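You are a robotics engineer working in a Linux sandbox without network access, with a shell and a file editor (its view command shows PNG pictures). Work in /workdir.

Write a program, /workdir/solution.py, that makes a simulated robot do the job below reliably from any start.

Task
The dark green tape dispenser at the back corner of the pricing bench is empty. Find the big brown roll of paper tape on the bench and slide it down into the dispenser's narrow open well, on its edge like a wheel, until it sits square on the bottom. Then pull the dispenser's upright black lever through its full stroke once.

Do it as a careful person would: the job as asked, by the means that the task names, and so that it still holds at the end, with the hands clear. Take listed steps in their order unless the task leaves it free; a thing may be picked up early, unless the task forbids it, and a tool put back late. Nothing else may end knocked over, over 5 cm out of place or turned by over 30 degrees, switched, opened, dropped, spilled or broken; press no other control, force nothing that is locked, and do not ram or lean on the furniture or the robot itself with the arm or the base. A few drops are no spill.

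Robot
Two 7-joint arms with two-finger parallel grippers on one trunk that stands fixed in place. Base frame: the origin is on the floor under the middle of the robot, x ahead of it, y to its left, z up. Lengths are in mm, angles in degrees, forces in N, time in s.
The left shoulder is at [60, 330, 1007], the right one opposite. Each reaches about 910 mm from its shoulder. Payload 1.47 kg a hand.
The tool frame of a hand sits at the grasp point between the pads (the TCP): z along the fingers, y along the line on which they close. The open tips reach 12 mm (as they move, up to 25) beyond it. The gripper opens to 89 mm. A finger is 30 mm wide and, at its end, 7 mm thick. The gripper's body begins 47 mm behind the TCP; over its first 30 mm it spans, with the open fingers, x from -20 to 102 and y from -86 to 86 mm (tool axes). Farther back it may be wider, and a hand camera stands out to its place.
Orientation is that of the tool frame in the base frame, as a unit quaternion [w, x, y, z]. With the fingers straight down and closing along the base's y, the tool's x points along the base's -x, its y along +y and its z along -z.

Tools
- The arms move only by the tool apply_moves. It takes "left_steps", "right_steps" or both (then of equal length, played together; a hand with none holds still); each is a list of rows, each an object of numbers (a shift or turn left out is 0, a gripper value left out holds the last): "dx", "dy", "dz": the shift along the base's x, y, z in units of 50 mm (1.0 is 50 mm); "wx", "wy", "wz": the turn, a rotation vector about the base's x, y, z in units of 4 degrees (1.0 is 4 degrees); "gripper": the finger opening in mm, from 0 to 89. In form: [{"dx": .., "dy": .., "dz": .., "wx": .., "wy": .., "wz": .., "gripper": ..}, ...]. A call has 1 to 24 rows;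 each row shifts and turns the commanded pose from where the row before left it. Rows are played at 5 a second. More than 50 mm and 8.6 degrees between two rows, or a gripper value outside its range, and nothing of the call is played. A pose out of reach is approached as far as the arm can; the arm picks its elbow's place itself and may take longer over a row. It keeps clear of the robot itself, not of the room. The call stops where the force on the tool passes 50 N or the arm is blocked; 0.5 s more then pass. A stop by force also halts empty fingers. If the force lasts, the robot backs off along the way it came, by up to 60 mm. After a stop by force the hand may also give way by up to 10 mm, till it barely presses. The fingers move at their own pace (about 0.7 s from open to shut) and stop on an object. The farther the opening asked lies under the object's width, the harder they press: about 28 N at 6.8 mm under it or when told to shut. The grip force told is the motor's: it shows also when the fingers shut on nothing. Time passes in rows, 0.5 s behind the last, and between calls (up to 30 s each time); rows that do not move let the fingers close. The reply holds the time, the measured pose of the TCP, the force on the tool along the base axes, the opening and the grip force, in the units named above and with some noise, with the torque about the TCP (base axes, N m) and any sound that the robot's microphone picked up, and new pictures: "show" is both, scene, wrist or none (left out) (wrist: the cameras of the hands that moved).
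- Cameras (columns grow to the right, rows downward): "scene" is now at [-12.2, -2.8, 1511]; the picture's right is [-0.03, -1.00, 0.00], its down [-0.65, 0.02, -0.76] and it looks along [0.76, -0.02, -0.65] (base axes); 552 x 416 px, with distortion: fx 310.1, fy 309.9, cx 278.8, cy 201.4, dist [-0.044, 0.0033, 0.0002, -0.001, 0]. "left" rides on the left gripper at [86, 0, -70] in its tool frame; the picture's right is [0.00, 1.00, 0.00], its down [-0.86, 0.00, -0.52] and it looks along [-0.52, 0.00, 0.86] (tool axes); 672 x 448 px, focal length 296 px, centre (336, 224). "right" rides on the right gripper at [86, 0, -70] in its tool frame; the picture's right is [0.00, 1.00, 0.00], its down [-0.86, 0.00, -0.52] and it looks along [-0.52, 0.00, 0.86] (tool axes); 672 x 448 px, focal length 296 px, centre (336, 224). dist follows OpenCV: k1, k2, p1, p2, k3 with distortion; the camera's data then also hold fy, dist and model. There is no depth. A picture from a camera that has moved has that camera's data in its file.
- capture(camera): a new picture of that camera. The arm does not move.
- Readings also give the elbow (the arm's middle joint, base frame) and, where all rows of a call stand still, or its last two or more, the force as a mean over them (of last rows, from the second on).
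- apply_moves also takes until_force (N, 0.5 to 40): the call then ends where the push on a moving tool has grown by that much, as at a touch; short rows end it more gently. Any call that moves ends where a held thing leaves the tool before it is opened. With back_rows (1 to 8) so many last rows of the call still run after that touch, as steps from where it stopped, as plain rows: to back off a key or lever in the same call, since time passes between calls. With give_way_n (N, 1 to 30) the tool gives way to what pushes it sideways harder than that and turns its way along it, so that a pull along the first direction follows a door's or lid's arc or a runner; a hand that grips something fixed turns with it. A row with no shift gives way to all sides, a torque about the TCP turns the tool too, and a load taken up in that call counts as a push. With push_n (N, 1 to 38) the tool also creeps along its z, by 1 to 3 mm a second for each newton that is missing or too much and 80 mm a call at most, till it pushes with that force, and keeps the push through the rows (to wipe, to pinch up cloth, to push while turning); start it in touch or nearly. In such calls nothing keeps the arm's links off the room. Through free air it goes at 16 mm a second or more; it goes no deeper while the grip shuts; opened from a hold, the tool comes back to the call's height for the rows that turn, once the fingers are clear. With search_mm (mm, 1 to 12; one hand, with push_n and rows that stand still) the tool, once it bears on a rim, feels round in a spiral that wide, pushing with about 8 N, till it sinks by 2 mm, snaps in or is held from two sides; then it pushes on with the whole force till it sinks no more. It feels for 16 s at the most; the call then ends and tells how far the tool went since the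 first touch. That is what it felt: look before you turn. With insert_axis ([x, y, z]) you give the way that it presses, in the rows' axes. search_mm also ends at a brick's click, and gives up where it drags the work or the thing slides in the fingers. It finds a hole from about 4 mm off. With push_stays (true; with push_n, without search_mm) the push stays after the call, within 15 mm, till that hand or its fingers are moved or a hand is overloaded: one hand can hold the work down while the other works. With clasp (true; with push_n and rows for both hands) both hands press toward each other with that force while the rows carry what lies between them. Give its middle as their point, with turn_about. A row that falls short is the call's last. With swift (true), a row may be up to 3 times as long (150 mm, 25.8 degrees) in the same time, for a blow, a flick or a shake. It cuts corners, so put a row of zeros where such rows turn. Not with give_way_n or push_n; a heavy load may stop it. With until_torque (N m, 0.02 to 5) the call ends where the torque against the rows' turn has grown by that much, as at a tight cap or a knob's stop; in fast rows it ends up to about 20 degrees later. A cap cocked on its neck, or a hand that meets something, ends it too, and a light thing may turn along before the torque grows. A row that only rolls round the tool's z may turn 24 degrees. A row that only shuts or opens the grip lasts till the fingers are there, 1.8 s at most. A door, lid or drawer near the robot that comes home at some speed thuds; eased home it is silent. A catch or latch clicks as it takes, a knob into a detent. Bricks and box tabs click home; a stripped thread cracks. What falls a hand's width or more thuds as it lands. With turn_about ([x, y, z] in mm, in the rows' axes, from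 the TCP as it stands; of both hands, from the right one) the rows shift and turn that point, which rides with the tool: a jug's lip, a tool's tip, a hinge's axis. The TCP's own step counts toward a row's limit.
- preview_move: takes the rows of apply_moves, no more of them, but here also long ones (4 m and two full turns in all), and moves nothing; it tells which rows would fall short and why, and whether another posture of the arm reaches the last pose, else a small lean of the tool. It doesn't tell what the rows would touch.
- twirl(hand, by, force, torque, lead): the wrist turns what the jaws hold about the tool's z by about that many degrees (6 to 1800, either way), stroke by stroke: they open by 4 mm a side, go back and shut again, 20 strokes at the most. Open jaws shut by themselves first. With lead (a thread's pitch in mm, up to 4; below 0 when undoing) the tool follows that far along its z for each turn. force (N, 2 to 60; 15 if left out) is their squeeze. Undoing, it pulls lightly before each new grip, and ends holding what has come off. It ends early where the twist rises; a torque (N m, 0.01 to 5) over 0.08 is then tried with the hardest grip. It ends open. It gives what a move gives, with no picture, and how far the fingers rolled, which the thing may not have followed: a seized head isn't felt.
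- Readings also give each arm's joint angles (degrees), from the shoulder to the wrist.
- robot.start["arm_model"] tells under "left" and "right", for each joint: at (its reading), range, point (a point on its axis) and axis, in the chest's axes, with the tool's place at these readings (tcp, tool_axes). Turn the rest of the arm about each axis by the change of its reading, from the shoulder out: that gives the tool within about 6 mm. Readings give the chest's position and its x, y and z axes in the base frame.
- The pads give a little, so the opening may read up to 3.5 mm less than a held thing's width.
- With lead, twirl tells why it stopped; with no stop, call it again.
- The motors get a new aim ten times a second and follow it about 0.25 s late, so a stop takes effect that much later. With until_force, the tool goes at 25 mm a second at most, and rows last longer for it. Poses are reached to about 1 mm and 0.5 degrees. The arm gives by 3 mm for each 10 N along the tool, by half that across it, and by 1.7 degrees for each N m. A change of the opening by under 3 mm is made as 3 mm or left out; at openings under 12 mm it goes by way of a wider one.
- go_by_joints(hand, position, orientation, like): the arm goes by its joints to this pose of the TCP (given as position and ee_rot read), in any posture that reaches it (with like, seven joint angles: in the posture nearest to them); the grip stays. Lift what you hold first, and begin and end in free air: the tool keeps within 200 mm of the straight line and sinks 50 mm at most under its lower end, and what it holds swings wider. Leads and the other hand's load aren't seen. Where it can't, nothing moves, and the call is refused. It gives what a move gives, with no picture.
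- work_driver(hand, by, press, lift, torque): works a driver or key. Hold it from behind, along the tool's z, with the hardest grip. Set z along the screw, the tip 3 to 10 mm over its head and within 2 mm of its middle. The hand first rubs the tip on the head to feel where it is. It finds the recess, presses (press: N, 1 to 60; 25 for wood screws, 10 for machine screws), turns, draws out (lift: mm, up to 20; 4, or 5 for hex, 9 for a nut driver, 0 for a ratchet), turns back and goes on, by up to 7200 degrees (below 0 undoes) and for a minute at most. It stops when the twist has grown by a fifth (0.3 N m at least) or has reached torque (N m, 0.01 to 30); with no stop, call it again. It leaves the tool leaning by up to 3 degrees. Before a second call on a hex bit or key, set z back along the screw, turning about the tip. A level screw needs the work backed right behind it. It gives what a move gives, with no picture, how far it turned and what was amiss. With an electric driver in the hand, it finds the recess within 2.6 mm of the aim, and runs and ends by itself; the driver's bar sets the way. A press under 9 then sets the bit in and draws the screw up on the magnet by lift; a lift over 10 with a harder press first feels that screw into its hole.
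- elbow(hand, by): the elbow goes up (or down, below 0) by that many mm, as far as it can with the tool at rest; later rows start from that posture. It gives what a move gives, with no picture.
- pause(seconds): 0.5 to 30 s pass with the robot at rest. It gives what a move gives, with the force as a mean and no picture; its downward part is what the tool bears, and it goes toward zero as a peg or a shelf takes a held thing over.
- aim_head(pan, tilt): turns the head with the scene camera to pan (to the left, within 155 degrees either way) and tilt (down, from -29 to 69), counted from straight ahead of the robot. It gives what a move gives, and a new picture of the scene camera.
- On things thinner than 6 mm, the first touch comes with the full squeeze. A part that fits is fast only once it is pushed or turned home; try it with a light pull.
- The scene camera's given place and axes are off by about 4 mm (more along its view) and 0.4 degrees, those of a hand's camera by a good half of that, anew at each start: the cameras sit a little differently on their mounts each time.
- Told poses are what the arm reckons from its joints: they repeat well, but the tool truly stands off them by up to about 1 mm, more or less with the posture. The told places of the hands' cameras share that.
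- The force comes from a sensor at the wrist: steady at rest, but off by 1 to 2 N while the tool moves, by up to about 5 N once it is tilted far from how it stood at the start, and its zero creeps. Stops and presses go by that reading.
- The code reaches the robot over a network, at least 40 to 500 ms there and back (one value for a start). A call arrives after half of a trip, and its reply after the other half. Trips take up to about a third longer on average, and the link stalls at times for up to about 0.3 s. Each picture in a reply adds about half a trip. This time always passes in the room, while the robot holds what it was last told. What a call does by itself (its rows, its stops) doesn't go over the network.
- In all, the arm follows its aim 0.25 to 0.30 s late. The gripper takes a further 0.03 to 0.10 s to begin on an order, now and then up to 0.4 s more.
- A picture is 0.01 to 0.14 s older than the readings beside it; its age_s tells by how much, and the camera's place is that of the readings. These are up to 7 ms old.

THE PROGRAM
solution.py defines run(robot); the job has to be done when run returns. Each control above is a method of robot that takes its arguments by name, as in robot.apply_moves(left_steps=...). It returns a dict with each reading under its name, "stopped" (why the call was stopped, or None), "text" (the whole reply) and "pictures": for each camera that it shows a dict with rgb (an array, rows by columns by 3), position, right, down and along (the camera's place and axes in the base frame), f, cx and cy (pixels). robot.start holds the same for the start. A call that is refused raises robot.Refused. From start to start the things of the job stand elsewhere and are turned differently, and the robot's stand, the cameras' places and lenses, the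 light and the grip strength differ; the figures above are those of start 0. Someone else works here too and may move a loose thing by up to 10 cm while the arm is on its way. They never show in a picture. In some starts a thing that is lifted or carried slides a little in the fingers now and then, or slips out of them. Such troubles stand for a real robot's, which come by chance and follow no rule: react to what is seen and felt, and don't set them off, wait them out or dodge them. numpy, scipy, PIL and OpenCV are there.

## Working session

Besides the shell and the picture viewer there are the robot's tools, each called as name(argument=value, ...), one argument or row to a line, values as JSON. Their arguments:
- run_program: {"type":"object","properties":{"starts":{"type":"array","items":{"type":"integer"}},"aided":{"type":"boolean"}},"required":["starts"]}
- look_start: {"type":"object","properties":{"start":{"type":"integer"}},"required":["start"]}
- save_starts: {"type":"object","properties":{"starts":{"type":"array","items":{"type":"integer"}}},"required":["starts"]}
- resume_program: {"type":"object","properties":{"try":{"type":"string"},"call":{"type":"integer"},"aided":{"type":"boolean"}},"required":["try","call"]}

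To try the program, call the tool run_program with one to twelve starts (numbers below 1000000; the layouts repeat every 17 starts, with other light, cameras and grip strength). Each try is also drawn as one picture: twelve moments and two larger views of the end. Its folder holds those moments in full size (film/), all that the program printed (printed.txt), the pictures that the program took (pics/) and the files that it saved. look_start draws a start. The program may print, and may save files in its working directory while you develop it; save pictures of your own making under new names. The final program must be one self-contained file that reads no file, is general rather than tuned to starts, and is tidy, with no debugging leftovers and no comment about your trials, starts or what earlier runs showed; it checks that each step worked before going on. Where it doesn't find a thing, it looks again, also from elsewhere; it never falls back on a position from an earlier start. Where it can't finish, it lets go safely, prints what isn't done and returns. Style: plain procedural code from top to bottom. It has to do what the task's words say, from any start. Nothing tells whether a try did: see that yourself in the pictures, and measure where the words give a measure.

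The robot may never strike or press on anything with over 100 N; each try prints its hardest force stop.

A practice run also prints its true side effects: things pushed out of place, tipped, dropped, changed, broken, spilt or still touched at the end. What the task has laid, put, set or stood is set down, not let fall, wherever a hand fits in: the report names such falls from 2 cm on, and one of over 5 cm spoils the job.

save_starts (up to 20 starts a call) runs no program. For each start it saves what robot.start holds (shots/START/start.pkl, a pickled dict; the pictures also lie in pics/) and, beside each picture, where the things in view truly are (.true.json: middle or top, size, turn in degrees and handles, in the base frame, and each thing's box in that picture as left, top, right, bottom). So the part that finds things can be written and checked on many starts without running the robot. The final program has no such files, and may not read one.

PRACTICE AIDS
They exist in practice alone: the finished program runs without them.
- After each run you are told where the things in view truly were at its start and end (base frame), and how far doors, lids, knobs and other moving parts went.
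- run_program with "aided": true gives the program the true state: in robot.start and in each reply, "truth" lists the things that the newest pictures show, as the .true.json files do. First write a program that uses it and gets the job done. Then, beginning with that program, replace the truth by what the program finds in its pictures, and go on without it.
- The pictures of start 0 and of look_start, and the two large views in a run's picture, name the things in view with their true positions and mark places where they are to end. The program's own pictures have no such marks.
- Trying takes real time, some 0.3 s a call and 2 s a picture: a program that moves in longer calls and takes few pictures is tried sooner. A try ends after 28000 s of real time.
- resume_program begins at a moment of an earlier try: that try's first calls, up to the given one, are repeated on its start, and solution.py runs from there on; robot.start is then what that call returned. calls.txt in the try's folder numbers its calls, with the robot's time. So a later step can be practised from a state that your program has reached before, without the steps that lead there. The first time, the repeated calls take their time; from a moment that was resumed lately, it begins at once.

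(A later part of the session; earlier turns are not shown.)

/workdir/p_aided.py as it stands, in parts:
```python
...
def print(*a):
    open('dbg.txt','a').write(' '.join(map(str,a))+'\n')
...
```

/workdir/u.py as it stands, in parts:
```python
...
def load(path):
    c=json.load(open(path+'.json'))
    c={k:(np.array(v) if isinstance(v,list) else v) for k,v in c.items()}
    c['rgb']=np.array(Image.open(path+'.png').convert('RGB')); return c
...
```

```bash
cd /workdir && cat p_vision.py p_aided.py
```

```text
# ---------------------------------------------------------------- seeing

def ramp(value, low, high):
    return np.clip((value - low) / (high - low), 0, 1)


def prepared(picture):
    """Add to a picture its white-balanced colours and how brown and how green each pixel is."""
    rgb = cv2.GaussianBlur(picture["rgb"].astype(np.float32), (0, 0), 0.7)
    bright, dim = rgb.max(axis=2), rgb.min(axis=2)
    pale = (dim > 0.68 * bright) & (bright < 250)
    pale &= bright >= (np.percentile(bright[pale], 70) if pale.any() else 0)
    white = np.median(rgb[pale], axis=0) if pale.any() else np.full(3, 200.0)
    colour = (rgb / np.maximum(white, 1)).astype(np.float32)
    red, green, blue = cv2.split(np.log(colour + 0.03))
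    warmth, tint = red - blue, green - (red + blue) / 2
    brown = (ramp(colour[..., 0] - colour[..., 2], 0.06, 0.17) * ramp(warmth, 2.4, 1.9)
             * ramp(tint + 0.02 - 0.06 * warmth, -0.06, -0.02) * ramp(tint - 0.25 * warmth, 0.06, 0.0))
    tint = cv2.GaussianBlur(tint - 0.17 * warmth, (0, 0), 1.0)
    tint -= np.clip(np.median(tint), -0.012, 0.006)
    return dict(picture, colour=colour, brown=brown,
                green=ramp(tint, 0.01, 0.03) * ramp(warmth, -0.08, -0.01) * ramp(warmth, 0.6, 0.45))


def project(view, points, mount=np.zeros(6)):
    """Pixels of base-frame points; mount corrects the camera's told place (mm) and axes (degrees)."""
    axes = np.array([view["right"], view["down"], view["along"]])
    local = ((points - view["position"]) @ axes.T - mount[:3]) @ turn(mount[3:])
    x, y = (np.clip(local[..., i] / np.maximum(local[..., 2], 1e-3), -2.5, 2.5) for i in (0, 1))
    if view.get("dist") is not None:
        k1, k2, p1, p2, k3 = view["dist"]
        r = x * x + y * y
        gain = 1 + r * (k1 + r * (k2 + r * k3))
        x, y = x * gain + 2 * p1 * x * y + p2 * (r + 2 * x * x), y * gain + p1 * (r + 2 * y * y) + 2 * p2 * x * y
    return np.stack([view["cx"] - 0.5 + view["f"] * x, view["cy"] - 0.5 + view.get("fy", view["f"]) * y], axis=-1)


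def sample(image, pixels, outside=0.0):
    return map_coordinates(image, [pixels[..., 1], pixels[..., 0]], order=1, cval=outside)


def roll_outline(eye, grown=0.0):
    """Points on a roll's rims and flanks, their directions, and which are on its outline seen from the eyes."""
    ring = np.radians(np.arange(0, 360, 10))
    eye = eye[..., None, :]
    bearing = np.arctan2(eye[..., 2], eye[..., 1])
    half_seen = np.arccos(np.minimum((ROLL_R + grown) / np.hypot(eye[..., 1], eye[..., 2] + 1e-6), 1))
    across = np.linspace(-0.8, 0.8, 7)
    angle = np.concatenate([np.tile(ring, 2) + 0 * bearing, bearing + np.repeat([1, -1], 7) * half_seen], axis=-1)
    along = np.concatenate([np.repeat([1, -1], len(ring)), across, across]) * (ROLL_HALF + grown) + 0 * angle
    on_rim = np.arange(angle.shape[-1]) < 2 * len(ring)
    points = np.stack([along, (ROLL_R + grown) * np.cos(angle), (ROLL_R + grown) * np.sin(angle)], axis=-1)
    directions = np.where(on_rim[:, None], np.stack([0 * angle, -np.sin(angle), np.cos(angle)], axis=-1), X)
    tread_seen = np.cos(angle - bearing) > np.cos(half_seen)
    face_seen = (eye[..., 0] - along) * along > 0
    return points, directions, np.where(on_rim, tread_seen ^ face_seen, half_seen > 0)


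def roll_edges(eye):
    points, directions, on_outline = roll_outline(eye)
    return points[on_outline], directions[on_outline]


def roll_scores(view, middles, frames, band):
    """For many roll poses: how much browner the picture is just inside the outline than just outside."""
    eyes = np.einsum("ni,nij->nj", view["position"] - middles, frames)
    means = []
    for grown in (-band, band):
        points, _, on_outline = roll_outline(eyes, grown)
        brown = sample(view["brown"], project(view, middles[:, None] + points @ frames.transpose(0, 2, 1)))
        means.append((brown * on_outline).sum(axis=1) / np.maximum(on_outline.sum(axis=1), 1))
    return means[0] - means[1]


def hidden_by_dispenser(eye, points):
    """Which points (dispenser's frame) have the dispenser's body or lever between them and the eye."""
    boxes = np.array([*BODY, LEVER_BOX], float) + [[0.3], [-0.3]]
    cuts = (boxes[None] - points[:, None, None]) / (eye - points + 1e-6)[:, None, None]
    enter, leave = cuts.min(axis=2).max(axis=2), cuts.max(axis=2).min(axis=2)
    return ((enter < leave) & (leave > 0)).any(axis=1)


def dispenser_edges(eye):
    """Points on the dispenser's edges that the eye sees, and the edges' directions."""
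    lines = [([-29, y, RIM_H], [29, y, RIM_H]) for y in (-66, 66)]
    lines += [([x, -66, RIM_H], [x, 66, RIM_H]) for x in (-29.5, 29.5)]
    for (x0, y0, _), (x1, y1, top) in BODY:
        lines += [([x, y0, z], [x, y1, z]) for x in (x0, x1) for z in (0, top)]
    for box, end, foot in ((0, 0, 0), (1, 0, RIM_H), (1, 1, 0), (2, 1, 0)):
        (x0, _, _), (x1, _, top) = BODY[box]
        y = BODY[box, end, 1]
        lines += [([x0, y, top], [x1, y, top])] + [([x, y, foot], [x, y, top]) for x in (x0, x1)]
    points, directions = [], []
    for a, b in np.array(lines, float):
        for distance in np.arange(5, np.linalg.norm(b - a) - 4, 5 if a[2] == b[2] > 0 else 12):
            points.append(a + distance * unit(b - a))
            directions.append(unit(b - a))
    seen = ~hidden_by_dispenser(eye, np.array(points))
    return np.array(points)[seen], np.array(directions)[seen]


def dispenser_scores(view, origins, frames, band):
    """For many dispenser poses: how much greener the picture is on the dispenser than round it."""
    eyes = np.einsum("ni,nij->nj", view["position"] - origins, frames)
    points, areas = [], []
    for low, high in BODY:
        counts = np.ceil((high - low) / (12 + 2 * band)).astype(int)
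        cell = (high - low) / counts
        for axis, end in ((0, 0), (0, 1), (1, 0), (1, 1), (2, 1)):
            ticks = [low[i] + cell[i] * (np.arange(counts[i]) + 0.5) for i in range(3)]
            ticks[axis] = [(low, high)[end][axis]]
            normal = np.eye(3)[axis] * (2 * end - 1)
            face = np.stack(np.meshgrid(*ticks), axis=-1).reshape(-1, 3)
            off = (face + normal)[:, None]
            face = face[~((off > BODY[:, 0]) & (off < BODY[:, 1])).all(axis=2).any(axis=1)]
            points += list(face)
            areas += [normal * cell.prod() / cell[axis]] * len(face)
    points, areas = np.array(points), np.array(areas)
    sight = eyes[:, None] - points
    weights = np.maximum((sight * areas).sum(axis=2), 0) / np.linalg.norm(sight, axis=2)
    green = sample(view["green"], project(view, origins[:, None] + points @ frames.transpose(0, 2, 1)))
    around = [[x, y, top] for (_, y0, _), (half, y1, top) in BODY for x in (-half - 30, half + 30)
              for y in np.linspace(y0 + 15, y1 - 15, 3)]
    around += [[x, y, top] for x in (-35, 0, 35) for y, top in ((-100, RIM_H), (310, 50))]
    spill = [sample(view["green"], project(view, origins[:, None] + ring @ frames.transpose(0, 2, 1)))
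             for ring in (np.array(around), np.array(around) * [1, 1, 0])]
    return (green * weights).sum(axis=1) / weights.sum(axis=1) - np.minimum(*spill).mean(axis=1)


def search(view, scores, places, frames, spacing, yaw_step):
    """The best pose among these places and frames, refined by level shifts and turns; gives score and pose."""
    if len(places) == 0:
        return 0.0, None
    places, frames = np.repeat(places, len(frames), axis=0), np.tile(frames, (len(places), 1, 1))
    first = np.concatenate([scores(view, places[i:i + 2000], frames[i:i + 2000], 10)
                            for i in range(0, len(places), 2000)])
    steps = np.stack(np.meshgrid(*[[0, -1, 1]] * 3), axis=-1).reshape(-1, 3)
    found = []
    for index in np.argsort(-first)[:5]:
        place, frame = places[index], frames[index]
        for size, band in ((0.5, 8), (0.5, 7), (0.3, 5), (0.2, 4), (0.15, 3), (0.1, 3), (0.0, 4)):
            near = place + steps * [1, 1, 0] * size * spacing
            turned = np.array([turn(Z * step * size * yaw_step) @ frame for step in steps[:, 2]])
            values = scores(view, near, turned, band)
            place, frame = near[values.argmax()], turned[values.argmax()]
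        found.append((values.max(), (place, frame)))
    return max(found, key=lambda entry: entry[0])


def grid(xs, ys, z):
    return np.stack(np.meshgrid(xs, ys, [z]), axis=-1).reshape(-1, 3).astype(float)


def match_edges(view, points, directions, mount, reach):
    """Look across each projected model edge for the picture's edge; gives its pixel, normal and weight."""
    pixels = project(view, points, mount)
    tangents = project(view, points + directions, mount) - pixels
    tangents /= np.maximum(np.linalg.norm(tangents, axis=1, keepdims=True), 1e-9)
    normals = tangents[:, ::-1] * [1, -1]
    offsets = np.arange(-reach - 1, reach + 1.01, 0.5)
    strips = (pixels[:, None, None] + offsets[:, None, None] * normals[:, None, None]
              + np.arange(-2, 3)[:, None] * tangents[:, None, None])
    profile = np.stack([sample(view["colour"][..., c], strips, np.nan).mean(axis=2) for c in range(3)], axis=-1)
    slope = profile[:, 2:] - profile[:, :-2]
    grey = slope.mean(axis=2)
    strength = np.sqrt(grey ** 2 + 9 * ((slope - grey[..., None]) ** 2).sum(axis=2))
    in_picture = np.isfinite(strength).all(axis=1)
    strength = np.nan_to_num(strength)
    before, peak, after = strength[:, :-2], strength[:, 1:-1], strength[:, 2:]
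    offsets = offsets[2:-2]
    merit = np.where((peak > before) & (peak >= after), peak, 0) * np.exp(-(offsets / reach) ** 2)
    at = np.arange(len(points)), merit.argmax(axis=1)
    fine = 0.25 * (after[at] - before[at]) / np.maximum(2 * peak[at] - before[at] - after[at], 1e-9)
    found = pixels + (offsets[at[1]] + np.clip(fine, -0.5, 0.5))[:, None] * normals
    return found, normals, ramp(merit[at], 0.008, 0.04) * in_picture


def fit_edges(views, edges, pose, freedom, mount=np.zeros(6), mount_freedom=np.zeros(6), reaches=(8, 6, 4, 3, 2, 2)):
    """Fit a model's edges to pictures of one camera. The freedoms are the expected errors of the pose (shift and
    turn in its own axes) and of the camera's mount. Gives the pose, the mount and the share of edges matched."""
    scale = np.concatenate([freedom, mount_freedom]).astype(float)
    free = np.eye(len(scale))[scale > 0] * scale

    def unpack(values):
        change = values @ free
        return (to_base(pose, change[:3]), pose[1] @ turn(change[3:6])), mount + change[6:]

    def misses(values):
        place, seat = unpack(values)
        return np.concatenate([((project(view, to_base(place, points), seat) - found) * normals).sum(axis=1)
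                               for view, points, found, normals, _ in matches])

    values = np.zeros(len(free))
    for reach in reaches:
        place, seat = unpack(values)
        matches = []
        for view in views:
            points, directions = edges(to_local(place, view["position"]))
            matches.append((view, points, *match_edges(view, to_base(place, points), directions @ place[1].T,
                                                       seat, reach)))
        strengths = np.concatenate([match[4] for match in matches])
        for _ in range(4):
            miss = misses(values)
            slopes = np.array([(misses(values + 0.01 * e) - miss) / 0.01 for e in np.eye(len(free))])
            weights = 0.5 * strengths / (1 + (3 * miss / reach) ** 2) ** 2
            values -= np.linalg.solve((slopes * weights) @ slopes.T + np.eye(len(free)),
                                      (slopes * weights) @ miss + values)
    matched = (np.abs(misses(values)) < 1.3) & (strengths > 0.3)
    return *unpack(values), matched.sum() / max(len(matched), 1)


def find_dispenser(view):
    """The dispenser's pose in one picture, or None."""
    places = grid(np.arange(150, 1100, 25), np.arange(-800, 800, 25), BENCH_Z)
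    green = cv2.blur(view["green"], (11, 11))
    places = places[sample(green, project(view, places + Z * 60)) > 0.15]
    score, pose = search(view, dispenser_scores, places, np.array([turn(Z * a) for a in range(0, 360, 10)]), 25, 10)
    DBG2[:]=[round(float(score),2)]
    if score < 0.45:
        return None
    pose, _, matched = fit_edges([view], dispenser_edges, pose, [15, 15, 0, 0, 0, 5])
    DBG2.append(round(float(matched),2))
    return pose if matched > 0.45 else None


def find_roll(view, dispenser):
    """The pose of the roll, on its edge or flat, on the bench or on the dispenser, in one picture; or None."""
    on_edge, flat = np.array([turn(Z * a) for a in range(0, 180, 20)]), roll_frame(Z)[None]
    brown = cv2.dilate(cv2.blur(view["brown"], (5, 5)), np.ones((15, 15)))
    bench = grid(np.arange(-130, 520, 16), np.arange(-110, 760, 16), 0)
    tops = [grid(np.arange(low[0], high[0], 16), np.arange(low[1], high[1], 16), high[2]) for low, high in BODY]
    bench = bench[(np.abs(bench[:, 0]) > 60) | (bench[:, 1] > 300)]
    found = []
    for support, handicap in ((bench, 0), (grid([0], [0], FLOOR_H), 0), (np.vstack(tops), 0.05)):
        for frames, height in ((on_edge, ROLL_R), (flat, ROLL_HALF)):
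            places = to_base(dispenser, support + Z * height)
            probes = places[:, None] + 45 * np.array([X, -X, Y, -Y, Z])
            places = places[(sample(brown, project(view, probes)) > 0.6).sum(axis=1) >= 2]
            score, pose = search(view, roll_scores, places, frames, 16, 20)
            found.append((score - handicap, pose))
    score, pose = max(found, key=lambda entry: entry[0])
    DBG[:]=[round(float(f[0]),2) for f in found]
    return pose if score > 0.45 else None
DBG=[];DBG2=[]

import pickle
LOG=[]
def print(*a):
    open('dbg.txt','a').write(' '.join(map(str,a))+'\n')
def snap(robot,now,cam,tag):
    if tag in ('survey','hover','pre','carried'):
        print(now['stopped']);now.update(robot.pause(seconds=.5))
    r=robot.capture(camera=cam)
    LOG.append(dict(tag=tag,cam=cam,pic=r['pictures'][cam],truth=r['truth'],now={k:v for k,v in now.items() if k not in('pictures','arm_model')}))
    T={t['name']:t for t in r['truth']}
    t=T.get('kraft tape roll')
    print(tag,'t',now['time'],t and (t['centre'],t['yaw'],t['tilt']),T.get('tape dispenser lever',{}).get('now'))
    if cam!='scene': print('    ',now['stopped'],now[cam+'_position'],now[cam+'_force'],now[cam+'_grip_width'],now[cam+'_gripper_force'],now[cam+'_joint angles'],now[cam+'_elbow'],(lambda b: None if b is None else b[-7,:3].round())(arm_balls(cam,tool_pose(now,cam))), [l for l in now['text'].split('\n') if not l.startswith(('left_','right_','chest','head','time')) and 'joints allow' not in l])
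    return T
def troll(T):
    t=T['kraft tape roll']; return np.array(t['centre']),turn(Z*t['yaw'])
def view_pose(hand, target, spin, height, dispenser):
    heading = azimuth(target - shoulder(hand))
    for lean in (0, 10, 20, 30, 40, 50):
        axes = headed_axes(-lean * (turn(Z * heading) @ Y), heading + spin)
        position = target + 25 * axes[:, 0]
        pose = (position + axes[:, 2] * (height - position[2]) / axes[2, 2], axes)
        if is_free(hand, [pose, pose], dispenser, margin=22):
            return pose
def picks(hand,roll,dispenser,most):
    axis=roll[1][:,0]
    axis=axis*np.sign(axis@(roll[0]-shoulder(hand)))
    for lean,skew in sorted(((l,k) for l in range(-50,51,10) for k in (0,8,16,24)),key=lambda p:abs(p[0])+4*p[1]):
        if abs(lean)+4*skew>most: return
        for flip in (1,-1):
            g=grasp_at(roll[0],tool_axes(flip*axis,lean))
            out=-g[1][:,2]
            g=(g[0],turn(skew*np.cross(axis,out))@g[1])
            if is_free(hand,[g,shifted(g,out*45),g],dispenser,margin=2): yield g
def eased(hand,middle,axes):
    side=turn(Z*azimuth(middle-shoulder(hand)))@Y
    for lean in range(0,55,5):
        pose=grasp_at(middle,turn(-lean*side)@axes)
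        if arm_balls(hand,shifted(pose,Z*20)) is not None: break
    return pose
def well_ways(hand,dispenser):
    for flip in (1,-1):
        A=tool_axes(flip*dispenser[1][:,0])
        yield [eased(hand,to_base(dispenser,p),A) for p in ([14,250,208],[14,150,208],[14,50,208])]+[grasp_at(to_base(dispenser,p),A) for p in ([0,0,180],[0,0,160])]
def spot_ways(hand,dispenser):
    other='left' if hand=='right' else 'right'
    c=to_base(dispenser,[-50,370,62])
    W=list(well_ways(other,dispenser))
    for lean in (0,10,20,30):
      for yaw in (0,-20,20,-40,40):
        R=dispenser[1]@turn(Z*yaw)
        if plan(other,(c,R),dispenser,W,lean) is None: continue
        for g in picks(hand,(c,R),dispenser,30):
            yield [eased(hand,c+Z*80,g[1]),shifted(g,Z*15)]
def plan(hand,roll,dispenser,ways,leans):
    G=list(picks(hand,roll,dispenser,leans))
    if not G: return
    for w in ways:
        if not is_free(hand,[w[0],*w],dispenser,loaded=True,more=[LEVER_BOX]): continue
        for g in G:
            for h in (80,146):
                up=eased(hand,to_base(g,Z*GRIP_R)+Z*h,g[1])
                if is_free(hand,[up,up,w[0]],dispenser,loaded=True): return g,[up,*w]
def run(robot):
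    try: job(robot)
    finally: pickle.dump(LOG,open('log.pkl','wb'))
def job(robot):
    now=dict(robot.start)
    for h in SIDE:
        move(robot,now,h,[rest_pose(h)],35,8)
    now.update(robot.aim_head(pan=8,tilt=50))
    T=snap(robot,now,'scene','scene')
    L=T['tape dispenser lever'];R=turn(Z*azimuth(-np.array(L['axis'])));D=(np.array(L['pivot'])-R@PIVOT,R)
    for it in range(4):
        roll=troll(T if it==0 else snap(robot,now,'scene','scene'))
        P=None
        for h in SIDE:
            P=plan(h,roll,D,well_ways(h,D),30);direct=True
            if P: break
        if not P:
            h='left';direct=False;P=plan(h,roll,D,spot_ways(h,D),200)
        print('plan',h,direct,P and angle_between(P[0][1][:,2],-Z))
        if direct:
            for spin in (-90,0,90):
                print(travel(robot,now,h,view_pose(h,to_base(D,[0,30,85]),spin,1145,D),D)); snap(robot,now,h,'survey')
        g,way=P
        print('agree',robot_agrees(robot,now,h,[*route(now,h,eased(h,roll[0]+100*unit(g[0]-roll[0]),g[1]),D),g,*way]))
        print(travel(robot,now,h,eased(h,roll[0]+100*unit(g[0]-roll[0]),g[1]),D)); r2=troll(snap(robot,now,h,'hover'))
        if np.linalg.norm(r2[0]-roll[0])>3:
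            travel(robot,now,h,rest_pose(h),D);continue
        move(robot,now,h,[shifted(g,45*unit(g[0]-roll[0]))],15);snap(robot,now,h,'pre')
        move(robot,now,h,[g],10,until_force=6);snap(robot,now,h,'at')
        set_fingers(robot,now,h,0);snap(robot,now,h,'shut')
        move(robot,now,h,way[:1],20);snap(robot,now,h,'lifted')
        move(robot,now,h,way[1:],25);snap(robot,now,h,'carried')
        if now[h+'_grip_width']<40:
            robot.pause(seconds=2);snap(robot,now,h,'lost');snap(robot,now,'scene','lost');return
        move(robot,now,h,[shifted(way[-1],-Z*95)],10,until_force=5);snap(robot,now,h,'down')
        set_fingers(robot,now,h,70)
        move(robot,now,h,[backed(tool_pose(now,h),90)],15);set_fingers(robot,now,h,89);snap(robot,now,h,'back')
        if direct: move(robot,now,h,[shifted(way[-3],Z*40)])
        print(travel(robot,now,h,rest_pose(h),D))
        if direct: break
    snap(robot,now,'scene','scene')
    def lev(flip,lean,a):
        A=D[1]@turn(-X*(LEVER_REST+a))@tool_axes(flip*Y,-flip*lean)
        return to_base(D,PIVOT+LEVER_GRIP_R*lever_way(a)),A
    for lean,h,flip in [(l,h,f) for l in (30,15,45,0,60) for h in ('right','left') for f in (1,-1)]:
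        g=lev(flip,lean,0);pre=backed(g,75)
        if is_free(h,[pre,pre,*[lev(flip,lean,a) for a in range(0,64,9)]],D,more=[CLUTTER]) and route(now,h,pre,D): break
    else: print('NO LEVER PLAN');return
    print('lever',lean,h,flip)
    print(travel(robot,now,h,pre,D));snap(robot,now,h,'leverpre')
    set_fingers(robot,now,h,60)
    move(robot,now,h,[g],10,until_force=6);set_fingers(robot,now,h,0);snap(robot,now,h,'levershut')
    move(robot,now,h,[lev(flip,lean,a) for a in range(3,55,3)],10,4);snap(robot,now,h,'lever54')
    move(robot,now,h,[lev(flip,lean,a) for a in np.arange(54.5,66,.5)],10,4,until_force=8);snap(robot,now,h,'leverend')
    q=to_local(D,tool_pose(now,h)[0])-PIVOT;print('angle',np.degrees(np.arctan2(q[1],q[2]))-LEVER_REST)
    move(robot,now,h,[lev(flip,lean,a) for a in [*range(56,7,-4),6,4,3,2,1,0]],15,5);snap(robot,now,h,'leverback')
    set_fingers(robot,now,h,60)
    move(robot,now,h,[pre],15)
    print(travel(robot,now,h,rest_pose(h),D));snap(robot,now,'scene','scene')
```

```bash
cd /workdir && cat u.py data.py t3.py tp.py short.py mont.py; ls runs
```

```text
import numpy as np, pickle, cv2, json
from PIL import Image
def proj(c,P):
    d=np.asarray(P,float)-c['position']
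    z=d@c['along']; x=d@c['right']/z; y=d@c['down']/z
    if 'dist' in c:
        k1,k2,p1,p2,k3=c['dist']; r=x*x+y*y; k=1+k1*r+k2*r*r+k3*r**3
        x,y=x*k+2*p1*x*y+p2*(r+2*x*x), y*k+p1*(r+2*y*y)+2*p2*x*y
    return np.stack([c['cx']+c['f']*x,c['cy']+c.get('fy',c['f'])*y],-1)
def ray(c,uv):
    x=(uv[0]-c['cx'])/c['f'];y=(uv[1]-c['cy'])/c.get('fy',c['f'])
    if 'dist' in c:
        x,y=cv2.undistortPoints(np.array([[[x,y]]],float),np.eye(3),np.array(c['dist'],float))[0,0]
    r=c['along']+x*c['right']+y*c['down']; return r/np.linalg.norm(r)
def tri(*obs):
    A=np.zeros((3,3));b=np.zeros(3)
    for c,uv in obs:
        r=ray(c,uv);M=np.eye(3)-np.outer(r,r);A+=M;b+=M@c['position']
    return np.linalg.solve(A,b)
def atz(c,uv,z):
    r=ray(c,uv);return c['position']+r*(z-c['position'][2])/r[2]
def load(path):
    c=json.load(open(path+'.json'))
    c={k:(np.array(v) if isinstance(v,list) else v) for k,v in c.items()}
    c['rgb']=np.array(Image.open(path+'.png').convert('RGB')); return c
def truth(i):
    T={}
    for c in ['scene','right','left']:
        for t in json.load(open(f'shots/{i}/pics/000_{c}.true.json'))['things']: T[t['name']]=t
    return T
from lib import *
import u,glob,pickle,time
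np.set_printoptions(precision=1,suppress=True,linewidth=200)
def tD(i):
    L=u.truth(i%17)['tape dispenser lever'];R=turn(Z*azimuth(-np.array(L['axis'])));p=np.array(L['pivot'])
    return (p-R@PIVOT,R)
def tR(T):
    if isinstance(T,list): T={t['name']:t for t in T}
    t=T.get('kraft tape roll'); return t and (np.array(t['centre']),turn(Z*t['yaw']))
def err(p,t,sym=360):
    if p is None: return None
    return np.r_[to_local(t,p[0]),(azimuth(p[1][:,0])-azimuth(t[1][:,0])+sym/2)%sym-sym/2]
def logs(pat='*'):
    for f in sorted(glob.glob(f'runs/{pat}/log.pkl')):
        yield int(f.split('start')[1].split('/')[0]),pickle.load(open(f,'rb'))
from data import *
import sys
MF=[1.7,1.7,5,.25,.25,.25]
for i,L in logs(sys.argv[1] if len(sys.argv)>1 else '*'):
    D=find_dispenser(prepared([l for l in L if l['tag']=='scene'][0]['pic']))
    S=[l for l in L if l['tag']=='survey'];M={'left':np.zeros(6),'right':np.zeros(6)}
    if not S: continue
    V=[prepared(l['pic']) for l in S]
    D,m,q=fit_edges(V,dispenser_edges,D,[15,15,1,0,0,3],np.zeros(6),MF,(16,12,8,6,4,3,2,2))
    M[S[0]['cam']]=m
    print(i,'survey',S[0]['cam'],err(D,tD(i)),round(q,2))
    for l in L:
        if l['tag'] in('at','back'):
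            v=prepared(l['pic']);r=find_roll(v,D);t=tR(l['truth'])
            if r is None: print(' ',l['tag'],None,DBG);continue
            r2,_,q=fit_edges([v],roll_edges,r,[10,10,0,0,0,10],M[l['cam']],[0,0,5,0,0,0],(16,12,8,6,4,3,2,2))
            print(' ',l['tag'],l['cam'],err(r2,t,180),round(q,2),sorted(DBG)[-2:],end='')
        if l['tag'] in('carried','down') and l['cam']==S[0]['cam']:
            v=prepared(l['pic']);t=tR(l['truth']);T=tool_pose(l['now'],l['cam'])
            r=(to_base(T,Z*GRIP_R),roll_frame(T[1][:,1]))
            r2,_,q=fit_edges([v],roll_edges,r,[2,8,8,0,0,0],m,reaches=(16,12,8,6,4,3,2,2))
            D2,_,q2=fit_edges([v],dispenser_edges,D,[1,1,0,0,0,0],m,reaches=(5,4,3,2))
            tr=to_local(tD(i),t[0])
            print('\n ',l['tag'],to_local(D,r2[0])-tr,to_local(D2,r2[0])-tr,round(q,2),round(q2,2),end='')
    print()
from solution import *
import u,time
for i in range(17):
    T=u.truth(i);t0=time.time()
    L=T['tape dispenser lever'];R=turn(Z*azimuth(-np.array(L['axis'])));D=(np.array(L['pivot'])-R@PIVOT,R)
    roll=troll(T)
    for h in SIDE:
        P=plan(h,roll,D,well_ways(h,D),30);direct=True
        if P: break
    if not P:
        h='left';direct=False;P=plan(h,roll,D,spot_ways(h,D),200)
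    print(i,h,direct,P and (round(90-angle_between(P[0][1][:,2],roll[1][:,0])),round(angle_between(P[0][1][:,2],-Z)),round(angle_between(P[1][-1][1][:,2],-Z)),round(azimuth(P[1][-1][1][:,1]))),round(time.time()-t0,1))
import sys,pickle,numpy as np
for r in sys.argv[2:]:
  print('==',r)
  for l in pickle.load(open(f'runs/{r}/log.pkl','rb')):
    if sys.argv[1]!='all' and l['tag'] not in sys.argv[1].split(','): continue
    T={t['name']:t for t in l['truth']};t=T.get('kraft tape roll');n=l['now'];c=l['cam']
    print(l['tag'],c[0],t and (t['centre'],t['yaw'],t['tilt']),T.get('tape dispenser lever',{}).get('now'),*([n[c+'_position'],n[c+'_force'],n[c+'_grip_width'],n[c+'_gripper_force'],(n['stopped'] or '')[:90],n.get('heard','')] if c!='scene' else []))
import sys,pickle
from PIL import Image,ImageDraw
L=pickle.load(open(f'runs/{sys.argv[1]}/log.pkl','rb'))
S=[l for l in L if l['tag'] in sys.argv[2].split(',')][:12]
w,h=504,336
im=Image.new('RGB',(w*3,h*((len(S)+2)//3)))
for j,l in enumerate(S):
    a=Image.fromarray(l['pic']['rgb']).resize((w,h));ImageDraw.Draw(a).text((3,3),l['tag'],fill=(255,0,0));im.paste(a,(w*(j%3),h*(j//3)))
im.save('z.png')
002_start1
003_start1
004_start1
005_start0
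005_start11
005_start14
005_start15
005_start16
005_start2
005_start3
005_start4
005_start7
005_start9
```

```bash
cd /workdir && python short.py all 005_start0 005_start16 | cut -c1-260; ls runs/005_start0; python - <<'E'
import pickle
L=pickle.load(open('runs/005_start0/log.pkl','rb'))
for l in L:
    if l['tag'] in('leverend','down'): print(l['now']['text']); print(l['now'].keys())
print(L[0]['truth'])
E
```

```text
== 005_start0
scene s ([498.0, 255.0, 912.0], 10.0, 0) -0.0
survey r ([498.0, 255.0, 912.0], 10.0, 0) -0.0 [576.9, -281.2, 1144.3] [-0.2, -0.2, 0.2] 88.8 0.1  
survey r ([498.0, 255.0, 912.0], 10.0, 0) -0.0 [598.1, -253.3, 1144.6] [0.0, 0.4, 0.4] 88.8 0.1  
survey r ([498.0, 255.0, 912.0], 10.0, 0) -0.0 [569.8, -232.2, 1144.4] [-0.2, 0.8, 0.2] 88.8 0.0  
hover r ([498.0, 255.0, 912.0], 10.0, 0) -0.0 [501.7, 205.1, 1047.8] [-0.3, 0.2, 0.3] 88.8 0.0  
pre r ([498.0, 255.0, 912.0], 10.0, 0) -0.0 [500.9, 226.3, 997.5] [-0.3, 0.3, 0.3] 88.8 0.1  
at r ([498.0, 255.0, 912.0], 10.0, 0) -0.0 [498.7, 241.3, 954.9] [-0.3, 0.3, 0.7] 88.8 0.0  
shut r ([497.0, 255.0, 912.0], 10.0, 1) -0.0 [498.7, 241.4, 955.3] [0.7, 0.1, 0.9] 49.6 27.6  
lifted r ([496.0, 255.0, 992.0], 10.0, 5) -0.0 [495.8, 238.0, 1032.5] [0.0, 0.4, -3.0] 49.6 28.3  
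carried r ([573.0, -288.0, 998.0], 180.0, 15) -0.0 [572.8, -286.9, 1055.8] [-0.1, 0.3, -2.6] 50.0 28.2  
down r ([574.0, -288.0, 924.0], 180.0, 15) -0.0 [573.4, -287.2, 981.5] [-0.6, 0.5, -2.0] 50.0 27.7 stopped in row 9 (right hand): the force on the tool changed by as much as was asked; the  
back r ([576.0, -283.0, 924.0], 180.0, 9) -0.0 [573.3, -287.3, 1071.9] [-0.2, 0.5, 0.0] 88.8 0.0  
scene s ([576.0, -283.0, 924.0], 180.0, 9) -0.0
leverpre r ([576.0, -283.0, 924.0], 180.0, 9) -0.0 [470.4, -223.8, 1138.4] [-0.2, 0.3, 0.3] 88.8 0.1  
levershut r ([576.0, -283.0, 924.0], 180.0, 9) -0.0 [508.2, -217.0, 1072.6] [0.0, -0.2, 0.6] 25.5 27.5  
lever54 r ([576.0, -283.0, 924.0], 180.0, 9) 52.4 [508.6, -97.3, 1030.0] [-0.3, -5.7, 4.8] 25.5 28.1  
leverend r ([576.0, -283.0, 924.0], 180.0, 9) 58.9 [508.6, -86.4, 1017.4] [-2.2, -3.2, 5.3] 25.9 28.3 stopped in row 19 (right hand): the force on the tool changed by as much as was asked; the thud
leverback r ([576.0, -283.0, 924.0], 180.0, 9) 0.3 [508.3, -215.8, 1072.1] [1.5, -1.9, 1.2] 25.5 27.8  thud
scene s ([576.0, -283.0, 924.0], 180.0, 9) -0.0
== 005_start16
scene s ([770.0, 183.0, 912.0], -9.0, 0) -0.0
hover l ([770.0, 183.0, 912.0], -9.0, 0) -0.0 [753.8, 185.3, 1057.1] [-0.5, 0.3, 0.4] 88.8 0.0  
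pre l ([770.0, 183.0, 912.0], -9.0, 0) -0.0 [770.3, 182.9, 1005.3] [-0.4, 0.3, 0.5] 88.8 0.1  
at l ([770.0, 183.0, 912.0], -9.0, 0) -0.0 [770.6, 182.1, 959.1] [-0.6, 0.2, 0.3] 88.8 0.0  
shut l ([770.0, 183.0, 912.0], -9.0, 0) -0.0 [770.5, 182.1, 959.0] [-1.0, 0.2, 0.4] 55.2 27.6  
lifted l ([764.0, 184.0, 912.0], -10.0, 0) -0.0 [767.0, 181.9, 1036.5] [-0.8, 0.2, 0.3] 0.0 20.9 stopped in row 4 (left hand): the held thing left the tool; the commanded pose is now the  
carried l ([764.0, 184.0, 912.0], -10.0, 0) -0.0 [704.8, 110.2, 972.7] [0.0, 0.1, 0.3] 0.0 21.4  
lost l ([764.0, 184.0, 912.0], -10.0, 0) -0.0 [704.8, 110.2, 972.7] [0.0, 0.1, 0.3] 0.0 21.4  
lost s ([764.0, 184.0, 912.0], -10.0, 0) -0.0
calls.txt
dbg.txt
film
film.png
log.pkl
pics
printed.txt
solution.py
time: 62.8
left_position: [300.3, 521.2, 1189.4]
left_ee_rot: [0.002, 0.945, 0.326, 0.001]
left_force: [0.2, 0.3, 0.5]
left_torque: [-0.04, 0.04, 0.0]
left_grip_width: 88.8
left_gripper_force: 0.0
left_joint angles: [-23.6, -28.1, -9.6, 105.7, -4.4, 102.0, 5.1]
left_elbow: [-28.0, 301.0, 1290.4]
right_position: [573.4, -287.2, 981.5]
right_ee_rot: [0.001, 0.708, 0.707, -0.001]
right_force: [-0.6, 0.5, -2.0]
right_torque: [-0.06, -0.03, -0.01]
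right_grip_width: 50.0
right_gripper_force: 27.7
right_joint angles: [-13.9, 8.6, 20.0, 104.7, -3.3, 67.3, -82.7]
right_elbow: [154.1, -334.9, 1288.7]
right joints allow a turn about the tool's z of: [260.0, -90.0]
chest position: [-0.1, -0.0, 1007.0]
chest axes: [[1.0, 0.0, 0.0], [0.0, 1.0, 0.0], [0.0, 0.0, 1.0]]
head pan, tilt: [8.1, 49.9]
stopped in row 9 (right hand): the force on the tool changed by as much as was asked; the commanded pose now lies on the row's line, as far along as the tool got
dict_keys(['stopped', 'text', 'time', 'left_position', 'left_ee_rot', 'left_force', 'left_torque', 'left_grip_width', 'left_gripper_force', 'left_joint angles', 'left_elbow', 'right_position', 'right_ee_rot', 'right_force', 'right_torque', 'right_grip_width', 'right_gripper_force', 'right_joint angles', 'right_elbow', 'chest position', 'chest axes', 'head pan, tilt', 'truth', "left joints allow a turn about the tool's z of", 'left_aim', "right joints allow a turn about the tool's z of", 'right_aim', 'left_mean force', 'right_mean force', 'stopped in row 9 (right hand)'])
time: 94.3
left_position: [300.0, 521.1, 1189.5]
left_ee_rot: [0.002, 0.945, 0.326, 0.001]
left_force: [-0.5, -0.3, 0.6]
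left_torque: [0.05, -0.06, 0.02]
left_grip_width: 88.8
left_gripper_force: 0.2
left_joint angles: [-23.6, -28.1, -9.6, 105.7, -4.4, 102.0, 5.1]
left_elbow: [-28.0, 301.0, 1290.4]
right_position: [508.6, -86.4, 1017.4]
right_ee_rot: [0.434, 0.863, 0.111, 0.232]
right_force: [-2.2, -3.2, 5.3]
right_torque: [0.66, 0.14, 0.0]
right_grip_width: 25.9
right_gripper_force: 28.3
right_joint angles: [-64.3, -48.0, 95.6, 108.6, -12.4, 64.5, 25.3]
right_elbow: [11.1, -108.1, 1198.8]
right joints allow a turn about the tool's z of: [190.0, -220.0]
chest position: [-0.2, -0.1, 1007.0]
chest axes: [[1.0, 0.0, 0.0002], [0.0, 1.0, 0.0002], [-0.0002, -0.0002, 1.0]]
head pan, tilt: [8.1, 49.9]
heard: thud
stopped in row 19 (right hand): the force on the tool changed by as much as was asked; the commanded pose now lies on the row's line, as far along as the tool got
dict_keys(['stopped', 'text', 'time', 'left_position', 'left_ee_rot', 'left_force', 'left_torque', 'left_grip_width', 'left_gripper_force', 'left_joint angles', 'left_elbow', 'right_position', 'right_ee_rot', 'right_force', 'right_torque', 'right_grip_width', 'right_gripper_force', 'right_joint angles', 'right_elbow', 'chest position', 'chest axes', 'head pan, tilt', 'truth', "left joints allow a turn about the tool's z of", 'left_aim', "right joints allow a turn about the tool's z of", 'right_aim', 'left_mean force', 'right_mean force', 'stopped in row 9 (right hand)', 'heard', 'stopped in row 19 (right hand)'])
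[{'name': 'kraft tape roll', 'centre': [498.0, 255.0, 912.0], 'size': [50.0, 124.0, 124.0], 'yaw': 10.0, 'tilt': 0, 'foot_top_z': [850.0, 974.0]}, {'name': 'tape dispenser lever', 'centre': [508.0, -213.0, 1040.0], 'handles': [[508.0, -216.0, 1065.0]], 'moves': 'turns', 'axis': [-1.0, 0.0, 0.0], 'pivot': [508.0, -200.0, 930.0], 'now': -0.0, 'shut_open': [0.0, 60.0]}]
```

```bash
cd /workdir && python mont.py 005_start0 scene,survey,hover,pre,at,lifted,carried,down,back,leverpre
```

```text
(no output)
```

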